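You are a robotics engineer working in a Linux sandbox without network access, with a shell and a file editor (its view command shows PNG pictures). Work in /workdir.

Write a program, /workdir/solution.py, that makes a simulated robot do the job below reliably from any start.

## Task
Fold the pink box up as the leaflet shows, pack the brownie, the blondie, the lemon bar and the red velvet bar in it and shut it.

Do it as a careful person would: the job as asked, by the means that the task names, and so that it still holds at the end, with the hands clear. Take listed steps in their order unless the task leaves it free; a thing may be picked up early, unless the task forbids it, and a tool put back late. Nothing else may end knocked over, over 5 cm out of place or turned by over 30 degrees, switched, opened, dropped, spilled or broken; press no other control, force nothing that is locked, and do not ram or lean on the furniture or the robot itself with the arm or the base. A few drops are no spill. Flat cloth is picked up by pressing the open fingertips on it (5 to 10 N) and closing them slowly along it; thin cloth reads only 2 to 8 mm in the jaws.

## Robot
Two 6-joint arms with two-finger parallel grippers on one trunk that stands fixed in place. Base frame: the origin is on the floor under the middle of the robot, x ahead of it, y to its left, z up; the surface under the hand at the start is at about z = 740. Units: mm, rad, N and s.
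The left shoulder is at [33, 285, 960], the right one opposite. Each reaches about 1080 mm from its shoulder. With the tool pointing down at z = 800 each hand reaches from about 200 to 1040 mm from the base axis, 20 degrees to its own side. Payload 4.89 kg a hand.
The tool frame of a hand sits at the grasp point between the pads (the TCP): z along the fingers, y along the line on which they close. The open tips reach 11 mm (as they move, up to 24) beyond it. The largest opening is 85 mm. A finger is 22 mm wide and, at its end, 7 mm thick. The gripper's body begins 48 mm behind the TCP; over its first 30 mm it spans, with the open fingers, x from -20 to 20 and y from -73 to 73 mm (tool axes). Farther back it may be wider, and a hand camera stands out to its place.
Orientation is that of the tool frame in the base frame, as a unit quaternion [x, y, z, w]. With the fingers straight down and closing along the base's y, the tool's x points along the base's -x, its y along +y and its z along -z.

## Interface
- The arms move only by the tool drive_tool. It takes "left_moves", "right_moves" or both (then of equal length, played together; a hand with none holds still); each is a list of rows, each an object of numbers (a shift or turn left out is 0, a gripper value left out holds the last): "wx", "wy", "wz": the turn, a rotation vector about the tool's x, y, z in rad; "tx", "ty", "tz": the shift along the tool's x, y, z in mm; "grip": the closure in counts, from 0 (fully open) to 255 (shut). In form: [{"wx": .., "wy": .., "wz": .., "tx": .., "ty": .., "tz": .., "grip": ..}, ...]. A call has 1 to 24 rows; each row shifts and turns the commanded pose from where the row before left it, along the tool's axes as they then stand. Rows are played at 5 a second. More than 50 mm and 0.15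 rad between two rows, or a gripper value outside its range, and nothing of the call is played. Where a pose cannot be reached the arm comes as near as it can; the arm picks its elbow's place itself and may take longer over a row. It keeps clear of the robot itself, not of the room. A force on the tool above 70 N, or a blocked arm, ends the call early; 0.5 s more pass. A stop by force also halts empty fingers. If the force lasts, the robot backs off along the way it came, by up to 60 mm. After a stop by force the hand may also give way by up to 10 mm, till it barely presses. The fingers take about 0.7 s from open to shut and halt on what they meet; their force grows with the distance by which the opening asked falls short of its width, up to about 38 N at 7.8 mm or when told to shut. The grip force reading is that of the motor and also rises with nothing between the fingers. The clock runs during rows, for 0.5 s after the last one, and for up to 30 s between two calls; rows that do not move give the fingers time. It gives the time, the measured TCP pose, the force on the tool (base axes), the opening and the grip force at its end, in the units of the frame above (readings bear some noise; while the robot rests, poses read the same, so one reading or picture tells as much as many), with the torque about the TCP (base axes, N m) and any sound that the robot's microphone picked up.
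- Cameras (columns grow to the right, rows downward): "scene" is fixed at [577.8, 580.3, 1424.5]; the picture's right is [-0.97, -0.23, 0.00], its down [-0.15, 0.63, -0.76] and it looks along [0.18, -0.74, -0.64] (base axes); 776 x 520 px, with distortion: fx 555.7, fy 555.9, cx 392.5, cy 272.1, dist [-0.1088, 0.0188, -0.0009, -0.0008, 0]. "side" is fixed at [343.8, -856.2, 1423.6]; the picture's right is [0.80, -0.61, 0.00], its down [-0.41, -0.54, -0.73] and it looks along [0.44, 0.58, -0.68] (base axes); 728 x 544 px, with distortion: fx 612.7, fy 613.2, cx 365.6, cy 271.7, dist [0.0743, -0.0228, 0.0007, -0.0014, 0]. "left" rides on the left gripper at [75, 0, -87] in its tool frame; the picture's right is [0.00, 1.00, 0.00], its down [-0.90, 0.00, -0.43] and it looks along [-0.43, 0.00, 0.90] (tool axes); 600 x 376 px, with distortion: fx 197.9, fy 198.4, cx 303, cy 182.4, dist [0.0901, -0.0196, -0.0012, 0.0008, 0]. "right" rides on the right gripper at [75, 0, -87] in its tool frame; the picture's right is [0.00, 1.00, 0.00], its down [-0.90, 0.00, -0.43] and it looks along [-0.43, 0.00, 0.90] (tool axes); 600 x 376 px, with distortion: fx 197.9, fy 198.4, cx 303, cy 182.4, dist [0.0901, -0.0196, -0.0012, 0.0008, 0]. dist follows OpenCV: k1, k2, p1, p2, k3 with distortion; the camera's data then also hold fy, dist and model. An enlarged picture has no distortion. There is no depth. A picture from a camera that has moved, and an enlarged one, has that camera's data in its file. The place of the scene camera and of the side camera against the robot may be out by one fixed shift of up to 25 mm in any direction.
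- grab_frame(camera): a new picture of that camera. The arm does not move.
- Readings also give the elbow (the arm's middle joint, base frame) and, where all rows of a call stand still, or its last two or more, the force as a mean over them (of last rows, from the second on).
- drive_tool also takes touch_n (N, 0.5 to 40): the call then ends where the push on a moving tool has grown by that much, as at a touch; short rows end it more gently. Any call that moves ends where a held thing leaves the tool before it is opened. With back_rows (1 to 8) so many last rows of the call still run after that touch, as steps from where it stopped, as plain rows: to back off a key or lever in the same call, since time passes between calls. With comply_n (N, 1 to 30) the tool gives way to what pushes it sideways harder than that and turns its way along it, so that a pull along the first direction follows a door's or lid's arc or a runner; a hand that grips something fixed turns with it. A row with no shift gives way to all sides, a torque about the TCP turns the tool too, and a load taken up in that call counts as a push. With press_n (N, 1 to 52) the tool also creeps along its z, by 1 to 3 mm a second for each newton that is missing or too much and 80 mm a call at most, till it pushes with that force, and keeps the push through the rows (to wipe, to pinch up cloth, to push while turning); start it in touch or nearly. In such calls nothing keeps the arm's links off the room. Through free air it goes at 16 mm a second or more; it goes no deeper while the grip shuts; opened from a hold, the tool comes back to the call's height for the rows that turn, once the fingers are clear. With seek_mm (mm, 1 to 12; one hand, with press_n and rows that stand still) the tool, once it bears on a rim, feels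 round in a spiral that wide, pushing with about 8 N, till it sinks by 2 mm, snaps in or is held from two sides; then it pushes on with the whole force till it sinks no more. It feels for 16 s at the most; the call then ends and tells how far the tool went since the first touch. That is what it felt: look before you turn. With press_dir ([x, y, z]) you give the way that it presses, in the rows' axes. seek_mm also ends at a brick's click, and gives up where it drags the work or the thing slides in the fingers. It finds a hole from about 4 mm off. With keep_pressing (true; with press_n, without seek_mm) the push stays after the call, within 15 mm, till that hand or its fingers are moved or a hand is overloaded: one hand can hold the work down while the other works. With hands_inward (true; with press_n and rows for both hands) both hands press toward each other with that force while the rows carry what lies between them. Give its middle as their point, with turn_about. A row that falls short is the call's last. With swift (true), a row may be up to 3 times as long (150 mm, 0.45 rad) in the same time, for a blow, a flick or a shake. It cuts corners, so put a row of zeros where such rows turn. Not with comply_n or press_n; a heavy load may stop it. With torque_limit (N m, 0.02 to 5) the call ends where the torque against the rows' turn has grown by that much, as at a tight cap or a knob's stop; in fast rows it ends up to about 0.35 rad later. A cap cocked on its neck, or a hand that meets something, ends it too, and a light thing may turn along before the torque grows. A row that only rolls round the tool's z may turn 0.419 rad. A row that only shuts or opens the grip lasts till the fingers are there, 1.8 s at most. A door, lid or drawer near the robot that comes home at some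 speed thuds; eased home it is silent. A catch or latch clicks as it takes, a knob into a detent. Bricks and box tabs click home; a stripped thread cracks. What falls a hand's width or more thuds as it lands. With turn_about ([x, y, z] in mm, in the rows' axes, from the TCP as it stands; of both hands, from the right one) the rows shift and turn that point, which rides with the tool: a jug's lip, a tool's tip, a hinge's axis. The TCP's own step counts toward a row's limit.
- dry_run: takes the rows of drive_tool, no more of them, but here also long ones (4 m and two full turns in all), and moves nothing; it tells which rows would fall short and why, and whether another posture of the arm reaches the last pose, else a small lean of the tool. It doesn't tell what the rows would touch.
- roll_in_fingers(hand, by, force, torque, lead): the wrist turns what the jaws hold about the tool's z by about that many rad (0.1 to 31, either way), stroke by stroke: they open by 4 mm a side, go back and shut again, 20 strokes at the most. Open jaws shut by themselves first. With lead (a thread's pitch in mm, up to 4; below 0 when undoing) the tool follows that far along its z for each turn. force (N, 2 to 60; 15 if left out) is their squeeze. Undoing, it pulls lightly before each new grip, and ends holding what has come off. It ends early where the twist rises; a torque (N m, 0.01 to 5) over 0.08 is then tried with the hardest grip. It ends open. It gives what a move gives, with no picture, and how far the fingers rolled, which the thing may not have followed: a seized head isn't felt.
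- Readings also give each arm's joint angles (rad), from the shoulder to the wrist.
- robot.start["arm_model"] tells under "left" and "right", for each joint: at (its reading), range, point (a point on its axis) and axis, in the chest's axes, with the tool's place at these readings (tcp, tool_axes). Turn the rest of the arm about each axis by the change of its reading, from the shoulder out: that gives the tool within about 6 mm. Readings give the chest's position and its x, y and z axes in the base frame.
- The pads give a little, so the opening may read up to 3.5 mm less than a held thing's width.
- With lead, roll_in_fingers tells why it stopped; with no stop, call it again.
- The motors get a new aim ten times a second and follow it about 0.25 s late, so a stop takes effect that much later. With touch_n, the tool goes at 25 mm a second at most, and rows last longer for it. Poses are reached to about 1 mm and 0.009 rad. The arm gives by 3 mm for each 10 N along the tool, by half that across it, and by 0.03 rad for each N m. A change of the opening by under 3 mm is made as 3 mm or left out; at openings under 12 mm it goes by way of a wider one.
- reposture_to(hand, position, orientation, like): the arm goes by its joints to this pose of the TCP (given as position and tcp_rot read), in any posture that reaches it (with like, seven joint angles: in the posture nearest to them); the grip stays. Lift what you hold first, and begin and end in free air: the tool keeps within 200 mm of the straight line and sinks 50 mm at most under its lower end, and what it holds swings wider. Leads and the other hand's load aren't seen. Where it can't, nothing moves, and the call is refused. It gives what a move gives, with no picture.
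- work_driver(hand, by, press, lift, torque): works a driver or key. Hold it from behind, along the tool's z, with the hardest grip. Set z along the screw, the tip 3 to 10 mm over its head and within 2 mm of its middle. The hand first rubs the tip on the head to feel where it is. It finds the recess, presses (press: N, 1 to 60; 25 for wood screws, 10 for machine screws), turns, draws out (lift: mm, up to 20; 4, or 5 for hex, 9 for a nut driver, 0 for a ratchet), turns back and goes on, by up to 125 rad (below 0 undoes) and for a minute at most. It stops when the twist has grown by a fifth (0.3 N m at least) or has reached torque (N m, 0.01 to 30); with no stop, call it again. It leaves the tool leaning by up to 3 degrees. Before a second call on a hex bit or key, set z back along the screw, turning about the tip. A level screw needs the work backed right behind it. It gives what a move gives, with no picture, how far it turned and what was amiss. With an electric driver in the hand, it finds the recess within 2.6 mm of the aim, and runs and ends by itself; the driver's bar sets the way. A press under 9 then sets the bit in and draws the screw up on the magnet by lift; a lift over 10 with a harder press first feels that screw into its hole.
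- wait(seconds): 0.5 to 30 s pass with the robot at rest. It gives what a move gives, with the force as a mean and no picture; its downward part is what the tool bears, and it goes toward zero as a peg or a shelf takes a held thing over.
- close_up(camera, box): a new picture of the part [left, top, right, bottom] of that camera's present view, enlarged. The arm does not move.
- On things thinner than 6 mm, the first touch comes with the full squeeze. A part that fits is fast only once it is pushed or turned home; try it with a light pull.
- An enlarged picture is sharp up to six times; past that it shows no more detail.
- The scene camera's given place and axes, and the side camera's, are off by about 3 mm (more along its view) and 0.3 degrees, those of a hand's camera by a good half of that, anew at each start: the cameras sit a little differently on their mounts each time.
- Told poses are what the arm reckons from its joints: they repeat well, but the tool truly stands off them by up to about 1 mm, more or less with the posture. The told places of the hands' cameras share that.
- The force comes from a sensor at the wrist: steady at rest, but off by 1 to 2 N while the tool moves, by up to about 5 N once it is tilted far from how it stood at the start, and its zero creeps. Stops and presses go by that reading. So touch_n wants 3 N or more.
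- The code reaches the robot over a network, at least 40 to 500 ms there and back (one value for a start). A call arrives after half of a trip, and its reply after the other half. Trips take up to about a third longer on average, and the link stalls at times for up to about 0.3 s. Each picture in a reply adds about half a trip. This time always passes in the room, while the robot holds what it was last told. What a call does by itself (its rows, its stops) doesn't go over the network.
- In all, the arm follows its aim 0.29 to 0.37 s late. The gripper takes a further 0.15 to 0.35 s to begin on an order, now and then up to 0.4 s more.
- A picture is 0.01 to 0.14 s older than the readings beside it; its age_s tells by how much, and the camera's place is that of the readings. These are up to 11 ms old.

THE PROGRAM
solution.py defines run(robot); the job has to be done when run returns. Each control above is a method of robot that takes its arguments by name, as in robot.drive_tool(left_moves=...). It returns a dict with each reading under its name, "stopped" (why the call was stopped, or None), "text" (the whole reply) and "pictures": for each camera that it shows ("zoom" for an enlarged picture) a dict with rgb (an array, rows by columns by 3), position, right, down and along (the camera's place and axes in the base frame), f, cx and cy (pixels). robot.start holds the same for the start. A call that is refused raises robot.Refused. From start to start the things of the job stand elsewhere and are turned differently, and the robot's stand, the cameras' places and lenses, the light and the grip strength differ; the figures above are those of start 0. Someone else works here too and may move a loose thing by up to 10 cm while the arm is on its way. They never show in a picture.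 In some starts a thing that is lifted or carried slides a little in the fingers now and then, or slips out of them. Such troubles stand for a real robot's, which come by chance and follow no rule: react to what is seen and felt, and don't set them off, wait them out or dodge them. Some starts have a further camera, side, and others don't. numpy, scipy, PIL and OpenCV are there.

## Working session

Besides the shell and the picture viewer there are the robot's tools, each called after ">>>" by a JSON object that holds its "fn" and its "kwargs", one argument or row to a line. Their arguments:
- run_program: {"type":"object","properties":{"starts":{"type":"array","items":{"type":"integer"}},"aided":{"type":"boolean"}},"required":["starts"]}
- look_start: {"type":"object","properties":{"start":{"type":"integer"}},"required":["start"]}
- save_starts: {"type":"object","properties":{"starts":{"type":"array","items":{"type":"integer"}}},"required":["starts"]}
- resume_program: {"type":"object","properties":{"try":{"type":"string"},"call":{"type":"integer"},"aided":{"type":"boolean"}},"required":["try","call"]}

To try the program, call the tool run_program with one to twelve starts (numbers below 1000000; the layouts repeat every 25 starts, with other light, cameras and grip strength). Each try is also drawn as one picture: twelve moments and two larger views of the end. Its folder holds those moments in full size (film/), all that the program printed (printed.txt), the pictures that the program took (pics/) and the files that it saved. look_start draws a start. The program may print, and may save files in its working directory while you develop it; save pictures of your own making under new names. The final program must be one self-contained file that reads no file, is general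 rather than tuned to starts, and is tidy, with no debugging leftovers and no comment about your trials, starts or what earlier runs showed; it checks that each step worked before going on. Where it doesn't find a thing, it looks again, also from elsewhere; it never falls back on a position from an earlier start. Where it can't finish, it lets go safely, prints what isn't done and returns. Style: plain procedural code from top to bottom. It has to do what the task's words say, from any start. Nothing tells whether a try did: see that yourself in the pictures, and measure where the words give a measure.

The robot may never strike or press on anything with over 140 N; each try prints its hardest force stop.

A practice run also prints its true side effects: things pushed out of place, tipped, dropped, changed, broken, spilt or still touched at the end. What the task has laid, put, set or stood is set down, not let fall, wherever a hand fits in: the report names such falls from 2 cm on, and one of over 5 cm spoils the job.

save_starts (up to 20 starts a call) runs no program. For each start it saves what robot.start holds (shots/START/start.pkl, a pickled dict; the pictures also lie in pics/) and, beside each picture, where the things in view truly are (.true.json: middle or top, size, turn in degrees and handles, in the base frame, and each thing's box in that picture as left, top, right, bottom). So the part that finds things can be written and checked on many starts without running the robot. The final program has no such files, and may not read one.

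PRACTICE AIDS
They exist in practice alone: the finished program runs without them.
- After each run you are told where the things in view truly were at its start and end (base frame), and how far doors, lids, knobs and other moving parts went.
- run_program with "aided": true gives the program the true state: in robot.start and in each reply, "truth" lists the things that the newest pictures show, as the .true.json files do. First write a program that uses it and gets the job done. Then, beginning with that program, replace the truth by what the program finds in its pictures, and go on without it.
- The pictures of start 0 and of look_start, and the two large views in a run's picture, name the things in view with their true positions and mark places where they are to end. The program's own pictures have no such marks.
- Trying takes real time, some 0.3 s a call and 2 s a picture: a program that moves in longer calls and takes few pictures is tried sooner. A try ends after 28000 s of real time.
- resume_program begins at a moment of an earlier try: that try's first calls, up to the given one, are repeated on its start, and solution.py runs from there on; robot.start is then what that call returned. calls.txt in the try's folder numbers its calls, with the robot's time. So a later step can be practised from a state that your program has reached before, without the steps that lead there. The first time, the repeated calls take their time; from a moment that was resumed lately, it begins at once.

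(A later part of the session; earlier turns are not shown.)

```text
truly, parts that move: pink box right side turns from 90 (shut) to 0 (open) degrees: -0 at the start, -1.3 to 160.9 on the way, 89.8 at the end; pink box right back ear turns from 90 (shut) to 0 (open) degrees: 0 at the start, -77.9 to 166.9 on the way, 93.9 at the end; pink box right front ear turns from 90 (shut) to 0 (open) degrees: -0 at the start, -77.9 to 160.2 on the way, 89.6 at the end; pink box right lid wing turns from 90 (shut) to 0 (open) degrees: 0 at the start, 0 to 172 on the way, 96.4 at the end; pink box back wall turns from 90 (shut) to 0 (open) degrees: -0 at the start, -1.1 to 90.6 on the way, 87.7 at the end; pink box front wall turns from 90 (shut) to 0 (open) degrees: -0 at the start, -0.2 to 91.9 on the way, 89.4 at the end; pink box inner wall turns from 90 (shut) to 0 (open) degrees: -0 at the start, -0.3 to 108.5 on the way, 90.8 at the end; pink box wall top turns from 90 (shut) to 0 (open) degrees: -0 at the start, -0 to 98.2 on the way, 88.4 at the end
=0@0 =1@6 =2@33 =3@49 =4@68 =5@81 =6@94 =7@104   [137] roll_inner_wall:974 heard: click, click
=8@147 =9@180 =10@199 =11@222 =12@245 <269> aside brownie [1023.8   76.    34. ] -> [842.   88.8 302.9]
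=13@282 <305> aside blondie [916.5 131.8 -42. ] -> [843.   89.  132.6]
=14@318 =15@334 <362> aside red velvet bar [1007.5  -16.    33. ] -> [879.   88.5 306.8]
=16@375 <393> e[-0.1 -0.2 -0.1] lid:94 back wall:87 flap:71 | eFB=90 back=88 lid=94 flap=85
The box is folded, packed and shut.
end 393 885.8

start 1330: the program ran to its end; ended at 850 s after 385 calls; force stops 0; side effects: none; picture: runs/053_start1330/film.png
truly, at the start (base frame, mm): pink box middle [807.0, -234.0, 741.0], turned 174.0 degrees; brownie middle [885.0, 22.0, 753.0], turned 174.0 degrees; pink box inside top [807.0, -235.0, 743.0], turned 174.0 degrees; blondie middle [1021.0, 19.0, 753.0], turned 85.0 degrees; lemon bar middle [961.0, 244.0, 753.0], turned 96.0 degrees; red velvet bar middle [789.0, 222.0, 753.0], turned -119.0 degrees; pink box right back ear middle [689.0, -334.0, 741.0], turned to 0.0 degrees (shut 90.0, open 0.0); pink box right side middle [700.0, -223.0, 741.0], turned to -0.0 degrees (shut 90.0, open 0.0); pink box back wall middle [795.0, -345.0, 741.0], turned to -0.0 degrees (shut 90.0, open 0.0); pink box right lid wing middle [688.0, -445.0, 741.0], turned to 0.0 degrees (shut 90.0, open 0.0); pink box lid middle [785.0, -452.0, 741.0], turned to 0.0 degrees (shut 90.0, open 0.0); pink box right front ear middle [712.0, -111.0, 741.0], turned to -0.0 degrees (shut 90.0, open 0.0); pink box left back ear middle [902.0, -356.0, 741.0], turned to 0.0 degrees (shut 90.0, open 0.0); pink box left side middle [913.0, -244.0, 741.0], turned to 0.0 degrees (shut 90.0, open 0.0); pink box front wall middle [818.0, -122.0, 741.0], turned to -0.0 degrees (shut 90.0, open 0.0); pink box wall top middle [821.0, -93.0, 741.0], turned to -0.0 degrees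 (shut 90.0, open 0.0)
truly, at the end (base frame, mm): pink box middle [779.0, -16.0, 741.0], turned -179.0 degrees; brownie middle [824.0, 4.0, 756.0], turned -90.0 degrees; pink box inside top [779.0, -18.0, 743.0], turned -179.0 degrees; blondie middle [798.0, -61.0, 756.0], turned 91.0 degrees; lemon bar middle [739.0, -35.0, 756.0], turned -178.0 degrees; red velvet bar middle [762.0, 24.0, 756.0], turned -179.0 degrees; pink box wall top middle [777.0, 68.0, 793.0], turned to 89.8 degrees (shut 90.0, open 0.0); pink box left front ear middle [829.0, 69.0, 767.0], turned to 89.6 degrees (shut 90.0, open 0.0); pink box front wall middle [777.0, 71.0, 767.0], turned to 89.4 degrees (shut 90.0, open 0.0); pink box lid flap middle [777.0, 59.0, 770.0], turned to 86.8 degrees (shut 90.0, open 0.0); pink box inner wall middle [777.0, 64.0, 767.0], turned to 89.4 degrees (shut 90.0, open 0.0); pink box right front ear middle [725.0, 66.0, 767.0], turned to 89.6 degrees (shut 90.0, open 0.0); pink box lid middle [779.0, -23.0, 792.0], turned to 92.9 degrees (shut 90.0, open 0.0); pink box left lid wing middle [854.0, -18.0, 772.0], turned to 95.8 degrees (shut 90.0, open 0.0); pink box left side middle [861.0, -14.0, 767.0], turned to 89.8 degrees (shut 90.0, open 0.0); pink box right lid wing middle [704.0, -22.0, 772.0], turned to 96.2 degrees (shut 90.0, open 0.0)
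truly, parts that move: pink box right back ear turns from 90 (shut) to 0 (open) degrees: 0 at the start, -75.8 to 166.3 on the way, 91.1 at the end; pink box right side turns from 90 (shut) to 0 (open) degrees: -0 at the start, -2.8 to 160.3 on the way, 90.1 at the end; pink box back wall turns from 90 (shut) to 0 (open) degrees: -0 at the start, -0.9 to 90.6 on the way, 87.6 at the end; pink box right lid wing turns from 90 (shut) to 0 (open) degrees: 0 at the start, 0 to 172 on the way, 96.2 at the end; pink box lid turns from 90 (shut) to 0 (open) degrees: 0 at the start, -1.2 to 92.9 on the way, 92.9 at the end; pink box right front ear turns from 90 (shut) to 0 (open) degrees: -0 at the start, -75.8 to 161 on the way, 89.6 at the end; pink box left back ear turns from 90 (shut) to 0 (open) degrees: 0 at the start, -72.6 to 164.5 on the way, 91.1 at the end; pink box left side turns from 90 (shut) to 0 (open) degrees: 0 at the start, 0 to 159.3 on the way, 89.8 at the end
=0@0 =1@6 <12> brownie z0 true [885.0, 22.0, 753.0]  e[-3.5 -1.5  2. ]
<14> brownie z0 true [885.0, 22.0, 753.0]  e[-4.  -1.5 -1. ]
<23> brownie z0 true [887.0, 153.0, 753.0]  e[-3.8 -1.8 -0.1]
<23> aside brownie [882.5  18.    0. ] -> [883.2 151.2 183.9]
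=2@50 =3@68 =4@86 =5@99 =6@112 =7@122   [155] roll_inner_wall:974 heard: click, click
=8@165 =9@198 =10@218 =11@241 =12@264 =13@277 <300> aside blondie [1020.    18.5   -4. ] -> [898.5 147.5   0.6]
=14@313 <333> aside lemon bar [959.  244.5   4. ] -> [886.5 192.  179.6]
=15@351 =16@367 <385> e[-1.3 -0.2  0.5] lid:92 back wall:88 flap:72 | eFB=91 eNB=91 back=88 lid=93 flap=87
The box is folded, packed and shut.
end 385 849.2

start 1414: the program ran to its end; ended at 774 s after 414 calls; force stops 0; side effects: none; picture: runs/053_start1414/film.png
truly, at the start (base frame, mm): pink box middle [747.0, -214.0, 741.0], turned 158.0 degrees; brownie middle [797.0, 48.0, 753.0], turned 94.0 degrees; pink box inside top [746.0, -216.0, 743.0], turned 158.0 degrees; blondie middle [650.0, 52.0, 753.0], turned -74.0 degrees; lemon bar middle [744.0, 184.0, 753.0], turned 17.0 degrees; red velvet bar middle [993.0, 20.0, 753.0], turned 150.0 degrees; pink box back wall middle [705.0, -318.0, 741.0], turned to -0.0 degrees (shut 90.0, open 0.0); pink box left back ear middle [804.0, -358.0, 741.0], turned to 0.0 degrees (shut 90.0, open 0.0); pink box right back ear middle [606.0, -278.0, 741.0], turned to 0.0 degrees (shut 90.0, open 0.0); pink box left side middle [846.0, -254.0, 741.0], turned to 0.0 degrees (shut 90.0, open 0.0); pink box lid middle [665.0, -418.0, 741.0], turned to 0.0 degrees (shut 90.0, open 0.0); pink box right side middle [647.0, -174.0, 741.0], turned to -0.0 degrees (shut 90.0, open 0.0); pink box left lid wing middle [754.0, -457.0, 741.0], turned to 0.0 degrees (shut 90.0, open 0.0); pink box right lid wing middle [574.0, -385.0, 741.0], turned to 0.0 degrees (shut 90.0, open 0.0); pink box front wall middle [789.0, -110.0,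 741.0], turned to -0.0 degrees (shut 90.0, open 0.0); teal stop peg middle [750.0, 345.0, 761.0], turned 180.0 degrees
truly, at the end (base frame, mm): pink box middle [678.0, -90.0, 741.0], turned 180.0 degrees; brownie middle [723.0, -76.0, 756.0], turned 178.0 degrees; pink box inside top [678.0, -92.0, 743.0], turned 180.0 degrees; blondie middle [695.0, -139.0, 756.0], turned -90.0 degrees; lemon bar middle [636.0, -111.0, 756.0], turned 90.0 degrees; red velvet bar middle [661.0, -54.0, 756.0], turned 90.0 degrees; pink box wall top middle [679.0, -7.0, 793.0], turned to 86.8 degrees (shut 90.0, open 0.0); pink box left front ear middle [731.0, -7.0, 767.0], turned to 89.6 degrees (shut 90.0, open 0.0); pink box front wall middle [679.0, -3.0, 767.0], turned to 89.4 degrees (shut 90.0, open 0.0); pink box lid flap middle [679.0, -14.0, 769.0], turned to 88.8 degrees (shut 90.0, open 0.0); pink box inner wall middle [679.0, -10.0, 768.0], turned to 92.4 degrees (shut 90.0, open 0.0); pink box right front ear middle [626.0, -6.0, 767.0], turned to 89.6 degrees (shut 90.0, open 0.0); pink box lid middle [678.0, -95.0, 791.0], turned to 91.3 degrees (shut 90.0, open 0.0); pink box left lid wing middle [753.0, -93.0, 772.0], turned to 95.3 degrees (shut 90.0, open 0.0); pink box left side middle [760.0, -90.0, 767.0], turned to 89.3 degrees (shut 90.0, open 0.0); pink box right lid wing middle [603.0, -92.0, 772.0], turned to 95.6 degrees (shut 90.0, open 0.0)
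truly, parts that move: pink box back wall turns from 90 (shut) to 0 (open) degrees: -0 at the start, -0.7 to 90.6 on the way, 89.5 at the end; pink box left back ear turns from 90 (shut) to 0 (open) degrees: 0 at the start, -75.7 to 165.1 on the way, 89.4 at the end; pink box right back ear turns from 90 (shut) to 0 (open) degrees: 0 at the start, -76.7 to 165 on the way, 89.4 at the end; pink box left side turns from 90 (shut) to 0 (open) degrees: 0 at the start, 0 to 160.3 on the way, 89.3 at the end; pink box lid turns from 90 (shut) to 0 (open) degrees: 0 at the start, -1.3 to 91.3 on the way, 91.3 at the end; pink box right side turns from 90 (shut) to 0 (open) degrees: -0 at the start, -1 to 160.5 on the way, 89.6 at the end; pink box left lid wing turns from 90 (shut) to 0 (open) degrees: 0 at the start, 0 to 172 on the way, 95.3 at the end; pink box right lid wing turns from 90 (shut) to 0 (open) degrees: 0 at the start, 0 to 172 on the way, 95.6 at the end
=0@0 <6> spot lemon bar [742.5 164.    0. ] true [744. 184.   0.]
=1@6 <25> aside blondie [648.5  48.    0. ] -> [647.8 139.  112.5]
<42> aside brownie [794.5  36.    0. ] -> [827.5 131.5 103.2]
=2@69 =3@86 =4@105 =5@118 =6@131 =7@141   [174] roll_inner_wall:974 heard: click, click
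=8@184 =9@217 =10@237 =11@260 =12@284 =13@329 =14@343 =15@358 <383> aside red velvet bar [991.8  20.8 -28. ] -> [877.   80.  150.6]
=16@396 <414> e[ 1.  -0.6 -0.1] lid:92 back wall:90 flap:73 | eFB=89 eNB=89 back=90 lid=91 flap=89
The box is folded, packed and shut.
end 414 774.0

start 1507: the program ran to its end; ended at 669 s after 347 calls; force stops 0; side effects: none; picture: runs/053_start1507/film.png
truly, at the start (base frame, mm): pink box middle [785.0, -143.0, 741.0], turned -177.0 degrees; brownie middle [940.0, 156.0, 753.0], turned -99.0 degrees; pink box inside top [785.0, -145.0, 743.0], turned -177.0 degrees; blondie middle [863.0, 128.0, 753.0], turned -178.0 degrees; lemon bar middle [767.0, 227.0, 753.0], turned 163.0 degrees; red velvet bar middle [828.0, 319.0, 753.0], turned 141.0 degrees; pink box right side middle [678.0, -149.0, 741.0], turned to 0.0 degrees (shut 90.0, open 0.0); pink box right back ear middle [685.0, -261.0, 741.0], turned to 0.0 degrees (shut 90.0, open 0.0); pink box right front ear middle [672.0, -37.0, 741.0], turned to -0.0 degrees (shut 90.0, open 0.0); teal stop peg middle [750.0, 445.0, 761.0], turned 180.0 degrees; pink box back wall middle [792.0, -255.0, 741.0], turned to -0.0 degrees (shut 90.0, open 0.0); pink box front wall middle [779.0, -31.0, 741.0], turned to -0.0 degrees (shut 90.0, open 0.0); peg block middle [750.0, 445.0, 747.0], turned -90.0 degrees; pink box wall top middle [777.0, -2.0, 741.0], turned to -0.0 degrees (shut 90.0, open 0.0); pink box right lid wing middle [702.0, -371.0, 741.0], turned to 0.0 degrees (shut 90.0, open 0.0); pink box inner wall middle [775.0, 26.0, 741.0], turned to -0.0 degrees (shut 90.0, open 0.0)
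truly, at the end (base frame, mm): pink box middle [677.0, -64.0, 741.0], turned -179.0 degrees; brownie middle [721.0, -48.0, 756.0], turned -90.0 degrees; pink box inside top [677.0, -65.0, 743.0], turned -179.0 degrees; blondie middle [696.0, -112.0, 756.0], turned -179.0 degrees; lemon bar middle [634.0, -84.0, 756.0], turned -179.0 degrees; red velvet bar middle [659.0, -25.0, 756.0], turned 91.0 degrees; pink box wall top middle [676.0, 20.0, 792.0], turned to 90.7 degrees (shut 90.0, open 0.0); pink box left front ear middle [729.0, 20.0, 767.0], turned to 89.6 degrees (shut 90.0, open 0.0); pink box front wall middle [676.0, 23.0, 767.0], turned to 89.4 degrees (shut 90.0, open 0.0); pink box inner wall middle [677.0, 16.0, 767.0], turned to 88.5 degrees (shut 90.0, open 0.0); pink box lid flap middle [677.0, 11.0, 766.0], turned to 85.5 degrees (shut 90.0, open 0.0); pink box right front ear middle [624.0, 19.0, 767.0], turned to 89.6 degrees (shut 90.0, open 0.0); pink box lid middle [677.0, -71.0, 790.0], turned to 94.2 degrees (shut 90.0, open 0.0); pink box left lid wing middle [752.0, -67.0, 770.0], turned to 95.6 degrees (shut 90.0, open 0.0); pink box left side middle [759.0, -63.0, 767.0], turned to 89.7 degrees (shut 90.0, open 0.0); pink box left back ear middle [731.0, -147.0, 767.0], turned to 89.5 degrees (shut 90.0, open 0.0)
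truly, parts that move: pink box right side turns from 90 (shut) to 0 (open) degrees: 0 at the start, -1.5 to 160.8 on the way, 90.1 at the end; pink box right back ear turns from 90 (shut) to 0 (open) degrees: 0 at the start, -77.6 to 167.2 on the way, 91.1 at the end; pink box right front ear turns from 90 (shut) to 0 (open) degrees: -0 at the start, -77.7 to 160.5 on the way, 89.6 at the end; pink box back wall turns from 90 (shut) to 0 (open) degrees: -0 at the start, -1 to 90.6 on the way, 87.7 at the end; pink box front wall turns from 90 (shut) to 0 (open) degrees: -0 at the start, -0.1 to 93.4 on the way, 89.4 at the end; pink box wall top turns from 90 (shut) to 0 (open) degrees: -0 at the start, -0.2 to 99 on the way, 90.7 at the end; pink box right lid wing turns from 90 (shut) to 0 (open) degrees: 0 at the start, 0 to 172 on the way, 95.6 at the end; pink box inner wall turns from 90 (shut) to 0 (open) degrees: -0 at the start, -0.8 to 104.8 on the way, 88.5 at the end
=0@0 <6> spot brownie [929.5 140.    0. ] true [940. 156.   0.]
=1@6 =2@33 =3@51 =4@69 =5@82 =6@95 =7@105   [138] roll_inner_wall:974 heard: click, click
=8@148 =9@181 =10@202 =11@225 =12@248 <270> aside brownie [939.  155.8 -10. ] -> [881.5 220.8 176.1]
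=13@283 =14@297 =15@313 =16@329 <347> e[-1.  -0.2 -0.6] lid:92 back wall:87 flap:72 | eFB=90 eNB=91 back=88 lid=94 flap=86
The box is folded, packed and shut.
end 347 668.4

start 1613: the program ran to its end; ended at 663 s after 339 calls; force stops 0; side effects: none; picture: runs/053_start1613/film.png
truly, at the start (base frame, mm): pink box middle [753.0, -85.0, 741.0], turned -162.0 degrees; brownie middle [667.0, 153.0, 753.0], turned 111.0 degrees; pink box inside top [753.0, -86.0, 743.0], turned -162.0 degrees; blondie middle [785.0, 251.0, 753.0], turned 127.0 degrees; lemon bar middle [973.0, 86.0, 753.0], turned 156.0 degrees; red velvet bar middle [667.0, 261.0, 753.0], turned -128.0 degrees; teal stop peg middle [750.0, 445.0, 761.0], turned 180.0 degrees; peg block middle [750.0, 445.0, 747.0], turned -90.0 degrees; letter t tile middle [715.0, 515.0, 752.0], turned -102.0 degrees; letter a tile middle [785.0, 515.0, 752.0], turned -70.0 degrees; pink box right back ear middle [685.0, -224.0, 741.0], turned to 0.0 degrees (shut 90.0, open 0.0); pink box right lid wing middle [728.0, -326.0, 741.0], turned to 0.0 degrees (shut 90.0, open 0.0); letter y tile middle [855.0, 515.0, 752.0], turned -74.0 degrees; pink box back wall middle [787.0, -192.0, 741.0], turned to -0.0 degrees (shut 90.0, open 0.0); pink box right side middle [651.0, -117.0, 741.0], turned to -0.0 degrees (shut 90.0, open 0.0); pink box lid middle [820.0, -293.0, 741.0], turned to 0.0 degrees (shut 90.0, open 0.0)
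truly, at the end (base frame, mm): pink box middle [679.0, -77.0, 741.0], turned -179.0 degrees; brownie middle [724.0, -60.0, 756.0], turned -180.0 degrees; pink box inside top [679.0, -79.0, 743.0], turned -179.0 degrees; blondie middle [697.0, -123.0, 756.0], turned 91.0 degrees; lemon bar middle [638.0, -97.0, 756.0], turned -179.0 degrees; red velvet bar middle [661.0, -37.0, 756.0], turned -179.0 degrees; pink box wall top middle [678.0, 7.0, 793.0], turned to 87.8 degrees (shut 90.0, open 0.0); pink box left front ear middle [730.0, 7.0, 767.0], turned to 89.6 degrees (shut 90.0, open 0.0); pink box front wall middle [678.0, 10.0, 767.0], turned to 89.4 degrees (shut 90.0, open 0.0); pink box inner wall middle [678.0, 3.0, 768.0], turned to 91.4 degrees (shut 90.0, open 0.0); pink box lid flap middle [678.0, -2.0, 768.0], turned to 86.3 degrees (shut 90.0, open 0.0); pink box right front ear middle [626.0, 6.0, 767.0], turned to 89.6 degrees (shut 90.0, open 0.0); pink box lid middle [679.0, -84.0, 791.0], turned to 93.5 degrees (shut 90.0, open 0.0); pink box left lid wing middle [754.0, -80.0, 771.0], turned to 95.5 degrees (shut 90.0, open 0.0); pink box left side middle [761.0, -76.0, 767.0], turned to 89.5 degrees (shut 90.0, open 0.0); pink box left back ear middle [734.0, -159.0, 767.0], turned to 91.1 degrees (shut 90.0, open 0.0)
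truly, parts that move: pink box right back ear turns from 90 (shut) to 0 (open) degrees: 0 at the start, -77.2 to 166 on the way, 92.4 at the end; pink box right lid wing turns from 90 (shut) to 0 (open) degrees: 0 at the start, 0 to 172 on the way, 95.7 at the end; pink box back wall turns from 90 (shut) to 0 (open) degrees: -0 at the start, -0.7 to 90.6 on the way, 87.7 at the end; pink box right side turns from 90 (shut) to 0 (open) degrees: -0 at the start, -1.6 to 160.7 on the way, 89.8 at the end; pink box lid turns from 90 (shut) to 0 (open) degrees: 0 at the start, -1.3 to 93.5 on the way, 93.5 at the end; pink box inner wall turns from 90 (shut) to 0 (open) degrees: -0 at the start, -0.8 to 108.6 on the way, 91.4 at the end; pink box wall top turns from 90 (shut) to 0 (open) degrees: -0 at the start, -0 to 97.7 on the way, 87.8 at the end; pink box front wall turns from 90 (shut) to 0 (open) degrees: -0 at the start, -0.3 to 92.5 on the way, 89.4 at the end
=0@0 <6> e[-3.7 -1.2 -0.2]  | 
=1@6 =2@33 =3@50 =4@69 =5@82 =6@95 =7@105   [132] roll_inner_wall:974 heard: click, click
=8@142 =9@175 =10@195 =11@218 =12@241 =13@256 =14@271 <294> aside lemon bar [971.  86. -25.] -> [887.5 107.  155.5]
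=15@306 =16@321 <339> e[ 1.2 -0.2 -0. ] lid:96 back wall:87 flap:70 | eFB=91 back=88 lid=94 flap=86
The box is folded, packed and shut.
end 339 662.8

start 1712: the program ran to its end; ended at 774 s after 352 calls; force stops 0; side effects: none; picture: runs/053_start1712/film.png
truly, at the start (base frame, mm): pink box middle [759.0, -274.0, 741.0], turned 157.0 degrees; brownie middle [775.0, 131.0, 753.0], turned 9.0 degrees; pink box inside top [759.0, -276.0, 743.0], turned 157.0 degrees; blondie middle [853.0, 85.0, 753.0], turned 153.0 degrees; lemon bar middle [969.0, 61.0, 753.0], turned -89.0 degrees; red velvet bar middle [767.0, -8.0, 753.0], turned 107.0 degrees; pink box right back ear middle [617.0, -336.0, 741.0], turned to 0.0 degrees (shut 90.0, open 0.0); pink box right side middle [660.0, -233.0, 741.0], turned to 0.0 degrees (shut 90.0, open 0.0); pink box back wall middle [716.0, -378.0, 741.0], turned to -0.0 degrees (shut 90.0, open 0.0); pink box right lid wing middle [584.0, -442.0, 741.0], turned to 0.0 degrees (shut 90.0, open 0.0); pink box lid middle [675.0, -477.0, 741.0], turned to 0.0 degrees (shut 90.0, open 0.0); pink box right front ear middle [704.0, -129.0, 741.0], turned to -0.0 degrees (shut 90.0, open 0.0); pink box left back ear middle [815.0, -419.0, 741.0], turned to 0.0 degrees (shut 90.0, open 0.0); pink box left side middle [858.0, -316.0, 741.0], turned to 0.0 degrees (shut 90.0, open 0.0); pink box front wall middle [803.0, -171.0, 741.0], turned to -0.0 degrees (shut 90.0, open 0.0); pink box wall top middle [814.0, -144.0, 741.0], turned to -0.0 degrees (shut 90.0, open 0.0)
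truly, at the end (base frame, mm): pink box middle [681.0, -74.0, 741.0], turned -179.0 degrees; brownie middle [726.0, -56.0, 756.0], turned 90.0 degrees; pink box inside top [681.0, -76.0, 743.0], turned -179.0 degrees; blondie middle [699.0, -121.0, 756.0], turned 91.0 degrees; lemon bar middle [639.0, -94.0, 756.0], turned 1.0 degrees; red velvet bar middle [663.0, -36.0, 756.0], turned 91.0 degrees; pink box wall top middle [679.0, 10.0, 793.0], turned to 88.5 degrees (shut 90.0, open 0.0); pink box left front ear middle [732.0, 10.0, 767.0], turned to 89.6 degrees (shut 90.0, open 0.0); pink box front wall middle [679.0, 13.0, 767.0], turned to 89.4 degrees (shut 90.0, open 0.0); pink box inner wall middle [679.0, 6.0, 768.0], turned to 90.7 degrees (shut 90.0, open 0.0); pink box lid flap middle [679.0, 1.0, 766.0], turned to 85.5 degrees (shut 90.0, open 0.0); pink box right front ear middle [627.0, 8.0, 767.0], turned to 89.6 degrees (shut 90.0, open 0.0); pink box lid middle [681.0, -81.0, 790.0], turned to 94.2 degrees (shut 90.0, open 0.0); pink box left lid wing middle [756.0, -77.0, 770.0], turned to 96.3 degrees (shut 90.0, open 0.0); pink box left side middle [762.0, -73.0, 767.0], turned to 89.7 degrees (shut 90.0, open 0.0); pink box left back ear middle [735.0, -156.0, 767.0], turned to 89.5 degrees (shut 90.0, open 0.0)
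truly, parts that move: pink box right back ear turns from 90 (shut) to 0 (open) degrees: 0 at the start, -77.2 to 165.8 on the way, 93.4 at the end; pink box right side turns from 90 (shut) to 0 (open) degrees: 0 at the start, -1.1 to 160.7 on the way, 89.7 at the end; pink box back wall turns from 90 (shut) to 0 (open) degrees: -0 at the start, -1 to 90.6 on the way, 87.7 at the end; pink box right lid wing turns from 90 (shut) to 0 (open) degrees: 0 at the start, 0 to 172 on the way, 96.3 at the end; pink box lid turns from 90 (shut) to 0 (open) degrees: 0 at the start, -1.4 to 94.2 on the way, 94.2 at the end; pink box right front ear turns from 90 (shut) to 0 (open) degrees: -0 at the start, -77.3 to 160.1 on the way, 89.6 at the end; pink box left back ear turns from 90 (shut) to 0 (open) degrees: 0 at the start, -75.3 to 166.1 on the way, 89.5 at the end; pink box left side turns from 90 (shut) to 0 (open) degrees: 0 at the start, 0 to 160.1 on the way, 89.7 at the end
=0@0 =1@6 <24> aside red velvet bar [766.5  -8.    0. ] -> [689.8  91.2 111.7]
=2@51 =3@68 =4@87 =5@100 =6@113 =7@123   [150] roll_inner_wall:974 heard: click, click
=8@160 =9@193 =10@213 =11@236 =12@259 =13@272 =14@288 <307> aside lemon bar [967.5  60.    2. ] -> [886.5 103.5 179.7]
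=15@321 =16@334 <352> e[-0.4 -0.1  0.1] lid:94 back wall:86 flap:66 | eFB=90 h2=88 h3=91 back=88 lid=94 flap=86
The box is folded, packed and shut.
end 352 773.0

start 1809: the program ran to its end; ended at 694 s after 359 calls; force stops 0; side effects: none; picture: runs/053_start1809/film.png
truly, at the start (base frame, mm): pink box middle [836.0, -280.0, 741.0], turned 164.0 degrees; brownie middle [906.0, 171.0, 753.0], turned 72.0 degrees; pink box inside top [836.0, -282.0, 743.0], turned 164.0 degrees; blondie middle [892.0, -40.0, 753.0], turned 114.0 degrees; lemon bar middle [712.0, 236.0, 753.0], turned 71.0 degrees; red velvet bar middle [652.0, -3.0, 753.0], turned 78.0 degrees; teal stop peg middle [750.0, 345.0, 761.0], turned 180.0 degrees; peg block middle [750.0, 345.0, 747.0], turned -90.0 degrees; pink box right back ear middle [702.0, -357.0, 741.0], turned to 0.0 degrees (shut 90.0, open 0.0); letter t tile middle [715.0, 415.0, 752.0], turned -102.0 degrees; pink box right side middle [734.0, -250.0, 741.0], turned to -0.0 degrees (shut 90.0, open 0.0); letter a tile middle [785.0, 415.0, 752.0], turned -70.0 degrees; pink box right lid wing middle [681.0, -466.0, 741.0], turned to 0.0 degrees (shut 90.0, open 0.0); pink box right front ear middle [766.0, -142.0, 741.0], turned to -0.0 degrees (shut 90.0, open 0.0); pink box back wall middle [805.0, -388.0, 741.0], turned to -0.0 degrees (shut 90.0, open 0.0); letter y tile middle [855.0, 415.0, 752.0], turned -74.0 degrees
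truly, at the end (base frame, mm): pink box middle [680.0, -74.0, 741.0], turned -179.0 degrees; brownie middle [724.0, -57.0, 756.0], turned 91.0 degrees; pink box inside top [680.0, -76.0, 743.0], turned -179.0 degrees; blondie middle [698.0, -120.0, 756.0], turned 92.0 degrees; lemon bar middle [639.0, -96.0, 756.0], turned 92.0 degrees; red velvet bar middle [662.0, -35.0, 756.0], turned 2.0 degrees; pink box wall top middle [678.0, 10.0, 793.0], turned to 89.4 degrees (shut 90.0, open 0.0); pink box left front ear middle [730.0, 11.0, 767.0], turned to 89.6 degrees (shut 90.0, open 0.0); pink box lid flap middle [678.0, 1.0, 771.0], turned to 87.1 degrees (shut 90.0, open 0.0); pink box front wall middle [678.0, 13.0, 767.0], turned to 89.4 degrees (shut 90.0, open 0.0); pink box inner wall middle [678.0, 6.0, 767.0], turned to 89.8 degrees (shut 90.0, open 0.0); pink box right front ear middle [626.0, 8.0, 767.0], turned to 89.6 degrees (shut 90.0, open 0.0); pink box lid middle [680.0, -81.0, 792.0], turned to 92.6 degrees (shut 90.0, open 0.0); pink box left lid wing middle [755.0, -76.0, 773.0], turned to 95.4 degrees (shut 90.0, open 0.0); pink box left side middle [761.0, -72.0, 767.0], turned to 90.0 degrees (shut 90.0, open 0.0); pink box left back ear middle [735.0, -156.0, 767.0], turned to 89.5 degrees (shut 90.0, open 0.0)
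truly, parts that move: pink box right back ear turns from 90 (shut) to 0 (open) degrees: 0 at the start, -77.8 to 166.6 on the way, 90.3 at the end; pink box right side turns from 90 (shut) to 0 (open) degrees: -0 at the start, -0.8 to 160.9 on the way, 90 at the end; pink box right lid wing turns from 90 (shut) to 0 (open) degrees: 0 at the start, 0 to 172 on the way, 95.6 at the end; pink box right front ear turns from 90 (shut) to 0 (open) degrees: -0 at the start, -77.8 to 161.2 on the way, 89.6 at the end; pink box back wall turns from 90 (shut) to 0 (open) degrees: -0 at the start, -1 to 90.6 on the way, 87.5 at the end; pink box front wall turns from 90 (shut) to 0 (open) degrees: -0 at the start, -0.2 to 92.8 on the way, 89.4 at the end; pink box wall top turns from 90 (shut) to 0 (open) degrees: -0 at the start, -0 to 98.4 on the way, 89.4 at the end; pink box inner wall turns from 90 (shut) to 0 (open) degrees: -0 at the start, -0 to 106.1 on the way, 89.8 at the end
=0@0 =1@6 <25> aside red velvet bar [648.5  -6.    0. ] -> [648.7  90.7 177.6]
<43> aside blondie [888.5 -42.    0. ] -> [876.2  84.2 120.6]
=2@70 =3@86 =4@105 =5@118 =6@131 =7@141   [173] roll_inner_wall:974 heard: click, click
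=8@183 =9@216 =10@236 =11@260 =12@283 <298> brownie z3 true [724.0, -58.0, 756.0]  e[ 0.6 -0.5 -4.3]
=13@298 <311> blondie z3 true [698.0, -120.0, 756.0]  e[ 0.7 -1.  -4.3]
=14@311 =15@327 =16@341 <359> e[-1.  -0.1  0.5] lid:111 back wall:86 flap:60 | eFB=90 eNB=90 back=88 lid=93 flap=87
The box is folded, packed and shut.
end 359 693.8

start 1906: the program ran to its end; ended at 718 s after 376 calls; force stops 0; side effects: none; picture: runs/053_start1906/film.png
truly, at the start (base frame, mm): pink box middle [737.0, -62.0, 741.0], turned 175.0 degrees; brownie middle [864.0, 246.0, 753.0], turned -81.0 degrees; pink box inside top [737.0, -64.0, 743.0], turned 175.0 degrees; blondie middle [919.0, 82.0, 753.0], turned -46.0 degrees; lemon bar middle [739.0, 204.0, 753.0], turned -145.0 degrees; red velvet bar middle [673.0, 279.0, 753.0], turned -77.0 degrees; pink box right back ear middle [621.0, -165.0, 741.0], turned to 0.0 degrees (shut 90.0, open 0.0); pink box right side middle [630.0, -54.0, 741.0], turned to -0.0 degrees (shut 90.0, open 0.0); teal stop peg middle [750.0, 445.0, 761.0], turned 180.0 degrees; pink box right lid wing middle [622.0, -276.0, 741.0], turned to 0.0 degrees (shut 90.0, open 0.0); pink box back wall middle [728.0, -174.0, 741.0], turned to -0.0 degrees (shut 90.0, open 0.0); peg block middle [750.0, 445.0, 747.0], turned -90.0 degrees; letter t tile middle [715.0, 515.0, 752.0], turned -102.0 degrees; pink box lid middle [719.0, -281.0, 741.0], turned to 0.0 degrees (shut 90.0, open 0.0); letter a tile middle [785.0, 515.0, 752.0], turned -70.0 degrees; pink box right front ear middle [639.0, 58.0, 741.0], turned to -0.0 degrees (shut 90.0, open 0.0)
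truly, at the end (base frame, mm): pink box middle [682.0, -69.0, 741.0], turned -179.0 degrees; brownie middle [727.0, -52.0, 756.0], turned -1.0 degrees; pink box inside top [682.0, -70.0, 743.0], turned -179.0 degrees; blondie middle [700.0, -114.0, 756.0], turned -89.0 degrees; lemon bar middle [640.0, -89.0, 756.0], turned -89.0 degrees; red velvet bar middle [665.0, -29.0, 756.0], turned -89.0 degrees; pink box wall top middle [681.0, 15.0, 793.0], turned to 88.2 degrees (shut 90.0, open 0.0); pink box left front ear middle [734.0, 15.0, 767.0], turned to 89.6 degrees (shut 90.0, open 0.0); pink box front wall middle [681.0, 18.0, 767.0], turned to 89.4 degrees (shut 90.0, open 0.0); pink box lid flap middle [681.0, 7.0, 769.0], turned to 86.5 degrees (shut 90.0, open 0.0); pink box inner wall middle [681.0, 11.0, 768.0], turned to 91.0 degrees (shut 90.0, open 0.0); pink box right front ear middle [629.0, 14.0, 767.0], turned to 89.6 degrees (shut 90.0, open 0.0); pink box lid middle [682.0, -76.0, 791.0], turned to 93.2 degrees (shut 90.0, open 0.0); pink box left lid wing middle [757.0, -72.0, 771.0], turned to 95.4 degrees (shut 90.0, open 0.0); pink box left side middle [764.0, -68.0, 767.0], turned to 89.4 degrees (shut 90.0, open 0.0); pink box right lid wing middle [607.0, -74.0, 771.0], turned to 95.5 degrees (shut 90.0, open 0.0)
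truly, parts that move: pink box right back ear turns from 90 (shut) to 0 (open) degrees: 0 at the start, -75.7 to 165.4 on the way, 92.2 at the end; pink box right side turns from 90 (shut) to 0 (open) degrees: -0 at the start, -1.2 to 160.2 on the way, 90 at the end; pink box right lid wing turns from 90 (shut) to 0 (open) degrees: 0 at the start, 0 to 172 on the way, 95.5 at the end; pink box back wall turns from 90 (shut) to 0 (open) degrees: -0 at the start, -1 to 90.6 on the way, 87.6 at the end; pink box lid turns from 90 (shut) to 0 (open) degrees: 0 at the start, -1.4 to 93.2 on the way, 93.2 at the end; pink box right front ear turns from 90 (shut) to 0 (open) degrees: -0 at the start, -75.7 to 159.5 on the way, 89.6 at the end; pink box inner wall turns from 90 (shut) to 0 (open) degrees: -0 at the start, -0.5 to 106.3 on the way, 91 at the end; pink box wall top turns from 90 (shut) to 0 (open) degrees: -0 at the start, -0 to 98.3 on the way, 88.2 at the end
=0@0 =1@6 =2@33 =3@50 =4@69 =5@82 =6@95 =7@105   [138] roll_inner_wall:974 heard: click, click
=8@148 =9@181 =10@202 =11@225 =12@248 =13@262 <289> aside blondie [918.5  82.2 -47. ] -> None
<315> aside blondie [918.5  82.2 -46. ] -> [866.  145.  136.6]
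=14@328 =15@343 =16@358 <376> e[-0.7 -0.3 -0.5] lid:93 back wall:87 flap:72 | back=88 lid=93 flap=86
The box is folded, packed and shut.
end 376 717.5
```

```bash
cd /workdir; grep -nE "^(34[6-9]|35[0-9]|36[0-4]) |^<3[456]" runs/053_start408/trace.txt | cut -c1-170; echo; grep -nE "^(27[4-9]|28[0-9]|29[0-1]) |^<2[789]" runs/053_start1906/trace.txt | cut -c1-170; echo; grep -nE "^(28[5-9]|29[0-9]|3[012][0-9]) |^<(28|29|3[012])" runs/053_start1414/trace.txt | grep -E "^[0-9]+:<" | cut -c1-170
```

```text
339:<346> red velvet bar z0 true [1007.0, -16.0, 753.0]  e[ 1.  -0.8 -1. ]
340:347 t676 hover_over_cake:616 l[-280.3  -62.1   84.5] F[-1 -1  0] w85.3/0.1 
341:348 t681 hover_over_cake:616 l[-281.4  -59.9   74.8] F[ 0 -1 -1] w85.3/0.0 
342:<349> red velvet bar z0 true [1007.0, -16.0, 753.0]  e[ 0.2 -0.2  0. ]
343:350 t682 carry_cake:652 l[-280.7  -60.1   42. ] F[ 0 -1 -1] w62.3/0.1 
344:<351> red velvet bar z0 true [1007.0, -16.0, 753.0]  e[ 0.  -0.5  1. ]
345:352 t683 carry_cake:655 l[-280.7  -60.4   13.5] F[ 0 -1 -1] w62.3/0.0 
346:353 t685 set_jaws:190<carry_cake:656 l[-280.4  -60.3   13.8] F[ 0  0 -1] w43.5/1.0 stopped in row 4 (left hand): the held thing left the tool; the commanded pose is n
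347:354 t686 move:178<set_jaws:190 l[-280.5  -60.5   12.9] F[ 0 -1  0] w43.2/1.0 
348:355 t688 carry_cake:665 l[-280.4  -60.3   55.5] F[ 0 -1 -1] w43.2/0.1 
349:364 t701 survey:536 l[  11.2 -209.7  230.4] F[ 0  1 -1] w85.3/0.1 

268:<273> blondie z0 true [919.0, 82.0, 753.0]  e[-1.2 -0.8  0. ]
269:274 t567 hover_over_cake:616 l[-239.9 -148.6   74.9] F[ 0 -1  1] w85.1/0.1 
270:<275> blondie z0 true [919.0, 82.0, 753.0]  e[-0.4  0.2  0. ]
271:276 t568 carry_cake:652 l[-239.4 -149.8   41.8] F[0 0 0] w62.3/0.1 
272:<277> blondie z0 true [919.0, 82.0, 753.0]  e[-0.9  0.7  0. ]
273:278 t570 carry_cake:655 l[-239.6 -149.9   10.5] F[1 0 1] w62.3/0.1 
274:279 t572 set_jaws:190<carry_cake:656 l[-239.7 -149.9    9.8] F[0 0 0] w52.0/1.2 stopped in row 4 (left hand): the held thing left the tool; the commanded pose is now 
275:280 t574 move:178<set_jaws:190 l[-239.5 -149.8   10.5] F[0 0 1] w42.1/5.1 
276:281 t576 carry_cake:665 l[-239.6 -150.    52.3] F[0 0 0] w43.2/0.1 
277:290 t587 survey:536 l[ -41.6 -201.4  229.5] F[ 0 -1  0] w85.1/0.1 
280:<295> blondie z0 true [919.0, 82.0, 753.0]  e[-1.  -0.8  0. ]
282:<297> blondie z0 true [919.0, 82.0, 753.0]  e[-0.5  0.2  0. ]

26:<31> brownie z0 true [797.0, 48.0, 753.0]  e[-1.8  1.5  2. ]
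275:<284> e[-0.2 -2.2  0.3] back wall:22 flap:59 | flap=58
285:<294> e[ 0.5 -1.4  0. ]  | 
288:<297> brownie z0 true [829.0, 130.0, 753.0]  e[-0.5  1.5  2.2]
290:<299> brownie z0 true [829.0, 130.0, 753.0]  e[-0.8  1.5  1.2]
298:<317> brownie z0 true [828.0, 131.0, 753.0]  e[0.  1.2 2. ]
300:<319> brownie z0 true [828.0, 131.0, 753.0]  e[-0.2  1.2  3. ]
302:<321> brownie z0 true [828.0, 131.0, 753.0]  e[-0.2  1.   2. ]
310:<329> brownie z3 true [723.0, -77.0, 756.0]  e[-0.1  0.9  1. ]
```

```bash
cd /workdir; grep -E "carry_cake" runs/053_start1414/trace.txt | sed -n 13,32p | cut -c1-260; echo; grep -E "carry_cake.*left the tool" runs/0{43,47,52,53}_*/trace.txt | cut -c1-150; sed -n '/^279 /p' runs/053_start1906/trace.txt;  sed -n '/^279[ :.]/p' runs/053_start1906/calls.txt | cut -c1-600
```

```text
38 t51 carry_cake:665 l[  52.  -353.3   51.7] F[ 0 -1 -1] w42.9/0.8 
39 t53 carry_cake:669 l[  52.1 -353.3   10.8] F[0 0 0] w43.3/0.8 
40 t55 set_jaws:190<carry_cake:670 l[  52.1 -353.3   10.8] F[0 0 0] w52.2/0.1 
41 t56 carry_cake:672 l[  51.8 -353.7   85.5] F[ 0 -1 -1] w52.2/0.1 
298 t597 carry_cake:652 l[-149.9 -224.2   42.1] F[-1  0 -2] w62.5/0.0 
300 t598 carry_cake:655 l[-150.6 -224.6    9.8] F[-1  0 -1] w62.5/0.0 
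301 t600 set_jaws:190<carry_cake:656 l[-150.6 -224.5   10.2] F[-1 -1 -1] w52.9/0.0 stopped in row 4 (left hand): the held thing left the tool; the commanded pose is now the measured one
303 t604 carry_cake:665 l[-149.9 -225.2   52. ] F[-1  0 -1] w42.5/0.1 
320 t626 carry_cake:652 l[-149.7 -225.7   41.8] F[ 0  0 -1] w61.4/0.1 
322 t628 carry_cake:655 l[-149.7 -225.6   10.3] F[-1  0  0] w61.4/0.1 
323 t630 set_jaws:190<carry_cake:656 l[-149.7 -225.6   10.4] F[-1  0  0] w43.3/1.4 
324 t632 carry_cake:665 l[-149.4 -225.5   52. ] F[-1 -1 -2] w43.3/1.5 
325 t636 carry_cake:665 l[-42.9 -17.8  80.1] F[-1 -1 -1] w43.3/1.1 
326 t638 carry_cake:669 l[-43.2 -16.4  13.4] F[-1 -1  0] w43.3/0.9 
327 t640 set_jaws:190<carry_cake:670 l[-43.1 -16.4  13.3] F[-1 -1 -1] w51.1/0.1 
328 t641 carry_cake:672 l[-43.1 -16.4  85.3] F[ 0  0 -1] w51.1/0.0 
333 t648 carry_cake:652 l[  29.3 -232.8   41.6] F[-1  0  0] w62.2/0.0 
335 t649 carry_cake:655 l[  29.6 -233.    10. ] F[ 0  0 -1] w62.2/0.1 
336 t652 set_jaws:190<carry_cake:656 l[  29.6 -233.1   10.1] F[-1  0  0] w43.7/1.1 
337 t653 carry_cake:665 l[  29.1 -232.6   51.8] F[ 0  0 -2] w43.7/1.2 stopped in row 3 (left hand): the held thing left the tool; the commanded pose is now the measured one

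runs/043_start13/trace.txt:292 t626 set_jaws:189<carry_cake:625 l[-104.8 -345.4   10.4] F[0 0 2] w43.7/1.3 stopped in row 4 (left hand): the held thin
runs/043_start13/trace.txt:343 t715 carry_cake:638 l[ 17.3 -41.1  13.5] F[1 0 3] w43.7/1.4 stopped in row 5 (left hand): the held thing left the tool;
runs/047_start12/trace.txt:292 t603 carry_cake:647 l[-17.4  44.3  13.6] F[0 0 0] w43.2/0.7 stopped in row 5 (left hand): the held thing left the tool;
runs/047_start12/trace.txt:312 t631 carry_cake:647 l[-206.4 -178.1   10.7] F[0 0 2] w42.5/1.7 stopped in row 4 (left hand): the held thing left the to
runs/047_start12/trace.txt:322 t644 set_jaws:190<carry_cake:635 l[-204.3 -178.4   10.1] F[0 0 0] w43.2/1.2 stopped in row 4 (left hand): the held thin
runs/047_start28/trace.txt:21 t29 carry_cake:647 l[ 194.7 -304.6   10.3] F[0 0 0] w42.4/1.4 stopped in row 4 (left hand): the held thing left the tool
runs/047_start28/trace.txt:293 t589 set_jaws:190<carry_cake:635 l[-153.7 -230.     9.6] F[0 1 0] w43.2/1.2 stopped in row 4 (left hand): the held thin
runs/047_start28/trace.txt:335 t655 set_jaws:190<carry_cake:635 l[-219.9 -307.     9.9] F[0 1 0] w43.6/0.6 stopped in row 4 (left hand): the held thin
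runs/047_start4/trace.txt:39 t65 carry_cake:647 l[ 216.4 -333.5   10.5] F[0 0 1] w43.1/1.4 stopped in row 4 (left hand): the held thing left the tool;
runs/047_start6/trace.txt:269 t660 carry_cake:647 l[-43.1 -16.8  13.9] F[0 0 1] w43.2/1.1 stopped in row 5 (left hand): the held thing left the tool; 
runs/047_start6/trace.txt:290 t694 set_jaws:190<carry_cake:635 l[-238.  -174.8   10.4] F[-1  0  0] w43.2/1.7 stopped in row 4 (left hand): the held th
runs/047_start6/trace.txt:350 t804 set_jaws:190<carry_cake:635 l[   6.5 -372.3   10.1] F[-1  0  0] w43.9/2.4 stopped in row 4 (left hand): the held th
runs/047_start7/trace.txt:270 t574 set_jaws:190<carry_cake:635 l[-195.7 -301.2   10.5] F[0 0 1] w42.9/2.2 stopped in row 4 (left hand): the held thing
runs/047_start9/trace.txt:39 t61 carry_cake:647 l[  62.  -364.4   11.6] F[-1  0  3] w42.5/1.8 stopped in row 4 (left hand): the held thing left the to
runs/052_start1004/trace.txt:31 t44 carry_cake:666 l[  33.4 -394.4   11.7] F[-2  0  0] w42.8/1.3 stopped in row 4 (left hand): the held thing left the
runs/052_start1004/trace.txt:318 t642 carry_cake:666 l[-43.5 -17.1  13.1] F[0 1 2] w43.2/0.8 stopped in row 5 (left hand): the held thing left the too
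runs/052_start1004/trace.txt:355 t700 set_jaws:190<carry_cake:653 l[-200.4 -159.9   10.3] F[0 0 0] w42.8/1.2 stopped in row 4 (left hand): the held th
runs/052_start202/trace.txt:21 t31 carry_cake:666 l[ 264.9 -278.2   10. ] F[0 0 2] w42.0/1.7 stopped in row 4 (left hand): the held thing left the too
runs/052_start305/trace.txt:323 t648 set_jaws:190<carry_cake:653 l[-242.7  -33.8   13. ] F[0 1 2] w43.2/1.0 stopped in row 4 (left hand): the held thi
runs/052_start305/trace.txt:365 t707 set_jaws:190<carry_cake:653 l[-181.5 -260.    10.2] F[0 0 1] w43.6/1.0 stopped in row 4 (left hand): the held thi
runs/052_start305/trace.txt:528 t959 set_jaws:190<carry_cake:653 l[  -8.7 -241.4   10.6] F[0 1 1] w45.6/0.0 stopped in row 3 (left hand): the held thi
runs/052_start611/trace.txt:288 t650 carry_cake:666 l[-16.6  44.3  12.8] F[-1  0  0] w43.2/1.6 stopped in row 5 (left hand): the held thing left the t
runs/052_start611/trace.txt:310 t685 carry_cake:666 l[42.9 19.3 12.9] F[0 1 0] w42.8/1.0 stopped in row 5 (left hand): the held thing left the tool; t
runs/052_start713/trace.txt:254 t516 carry_cake:666 l[-43.3 -17.5  14. ] F[0 0 1] w43.2/1.5 stopped in row 5 (left hand): the held thing left the tool
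runs/052_start903/trace.txt:291 t626 carry_cake:666 l[-42.9 -16.9  13.8] F[1 0 1] w42.9/1.2 stopped in row 5 (left hand): the held thing left the tool
runs/053_start1233/trace.txt:263 t628 carry_cake:665 l[-298.  -143.9   54.7] F[1 1 0] w43.2/0.6 stopped in row 3 (left hand): the held thing left the 
runs/053_start1233/trace.txt:311 t714 set_jaws:190<carry_cake:656 l[-112.9 -165.2   10.4] F[0 2 1] w52.5/0.0 stopped in row 4 (left hand): the held th
runs/053_start1233/trace.txt:327 t742 set_jaws:190<carry_cake:656 l[ -52.7 -240.7   11. ] F[1 1 1] w43.2/1.7 stopped in row 4 (left hand): the held th
runs/053_start1233/trace.txt:356 t811 carry_cake:665 l[-281.   -52.2   54.5] F[2 2 0] w43.2/1.1 stopped in row 3 (left hand): the held thing left the 
runs/053_start1330/trace.txt:19 t30 carry_cake:669 l[ -37.  -392.6   10.7] F[0 0 1] w42.8/1.1 stopped in row 4 (left hand): the held thing left the to
runs/053_start1330/trace.txt:296 t682 carry_cake:669 l[-129.4 -164.1   13.2] F[-1  7  0] w43.2/0.8 stopped in row 4 (left hand): the held thing left t
runs/053_start1330/trace.txt:306 t698 set_jaws:190<carry_cake:656 l[-125.2 -165.3    9.5] F[0 0 0] w45.6/0.0 stopped in row 4 (left hand): the held th
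runs/053_start1330/trace.txt:326 t733 set_jaws:190<carry_cake:656 l[-188.  -259.3   11. ] F[0 0 0] w43.2/1.3 stopped in row 4 (left hand): the held th
runs/053_start1330/trace.txt:360 t798 set_jaws:190<carry_cake:656 l[ -15.7 -242.4   10.3] F[0 0 0] w44.9/0.1 stopped in row 4 (left hand): the held th
runs/053_start1414/trace.txt:18 t22 set_jaws:190<carry_cake:656 l[ 190.7 -214.7   10.2] F[ 0 -1  0] w43.3/1.5 stopped in row 4 (left hand): the held t
runs/053_start1414/trace.txt:35 t47 set_jaws:190<carry_cake:656 l[  52.3 -264.4   10.4] F[-1 -1  0] w43.3/1.9 stopped in row 4 (left hand): the held t
runs/053_start1414/trace.txt:301 t600 set_jaws:190<carry_cake:656 l[-150.6 -224.5   10.2] F[-1 -1 -1] w52.9/0.0 stopped in row 4 (left hand): the held
runs/053_start1414/trace.txt:337 t653 carry_cake:665 l[  29.1 -232.6   51.8] F[ 0  0 -2] w43.7/1.2 stopped in row 3 (left hand): the held thing left t
runs/053_start1414/trace.txt:375 t709 set_jaws:190<carry_cake:656 l[-316.5 -111.6   11.6] F[-1 -1 -1] w43.3/1.2 stopped in row 3 (left hand): the held
runs/053_start1414/trace.txt:389 t728 set_jaws:190<carry_cake:656 l[-199.1 -174.1   10.6] F[-1  0  0] w43.7/0.7 stopped in row 4 (left hand): the held
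runs/053_start1507/trace.txt:263 t535 set_jaws:190<carry_cake:656 l[-265.  -217.3   10.7] F[-1  0  0] w52.8/0.2 stopped in row 4 (left hand): the held
runs/053_start1507/trace.txt:279 t559 carry_cake:669 l[-43.  -17.1  13.6] F[0 0 2] w43.2/0.5 stopped in row 5 (left hand): the held thing left the too
runs/053_start1507/trace.txt:290 t573 set_jaws:190<carry_cake:656 l[-188.6 -194.4    9.8] F[0 0 1] w52.4/1.8 stopped in row 4 (left hand): the held th
runs/053_start1507/trace.txt:306 t598 set_jaws:190<carry_cake:656 l[ -93.3 -293.9    9.5] F[0 0 0] w42.8/0.0 stopped in row 4 (left hand): the held th
runs/053_start1507/trace.txt:323 t624 carry_cake:665 l[-155.9 -385.    51.1] F[0 0 0] w43.2/0.6 stopped in row 3 (left hand): the held thing left the 
runs/053_start1712/trace.txt:284 t650 carry_cake:669 l[-17.   45.3  13.4] F[ 1 -1  1] w43.2/1.0 stopped in row 5 (left hand): the held thing left the 
runs/053_start1809/trace.txt:18 t23 set_jaws:190<carry_cake:656 l[ 257.6 -212.6   10. ] F[ 0  1 -1] w43.2/0.9 stopped in row 4 (left hand): the held t
runs/053_start1809/trace.txt:320 t627 set_jaws:190<carry_cake:656 l[ -40.  -311.     9.1] F[0 1 0] w45.6/0.1 stopped in row 4 (left hand): the held th
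runs/053_start1906/trace.txt:257 t541 carry_cake:665 l[-169.4 -277.8   52.1] F[ 0 -1  0] w42.1/1.1 stopped in row 2 (left hand): the held thing left t
runs/053_start1906/trace.txt:279 t572 set_jaws:190<carry_cake:656 l[-239.7 -149.9    9.8] F[0 0 0] w52.0/1.2 stopped in row 4 (left hand): the held th
runs/053_start1906/trace.txt:324 t632 carry_cake:669 l[-17.1  45.1  13.1] F[ 0 -1  2] w42.3/1.0 stopped in row 5 (left hand): the held thing left the 
runs/053_start305/trace.txt:19 t25 carry_cake:669 l[ -39.7 -395.8   10.2] F[0 0 0] w42.4/1.2 stopped in row 4 (left hand): the held thing left the too
runs/053_start305/trace.txt:270 t539 set_jaws:190<carry_cake:656 l[ -53.3 -166.6    9.7] F[0 0 0] w43.6/1.1 stopped in row 4 (left hand): the held thi
runs/053_start305/trace.txt:306 t602 set_jaws:190<carry_cake:656 l[-115.  -162.4   10.4] F[0 0 1] w43.2/1.6 stopped in row 2 (left hand): the held thi
runs/053_start305/trace.txt:340 t652 carry_cake:665 l[42.9 18.4 80.4] F[0 1 0] w42.0/1.4 stopped in row 13 (left hand): the held thing left the tool; 
runs/053_start408/trace.txt:353 t685 set_jaws:190<carry_cake:656 l[-280.4  -60.3   13.8] F[ 0  0 -1] w43.5/1.0 stopped in row 4 (left hand): the held 
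279 t572 set_jaws:190<carry_cake:656 l[-239.7 -149.9    9.8] F[0 0 0] w52.0/1.2 stopped in row 4 (left hand): the held thing left the tool; the commanded pose is now the measured one
279 571.6 s drive_tool
```

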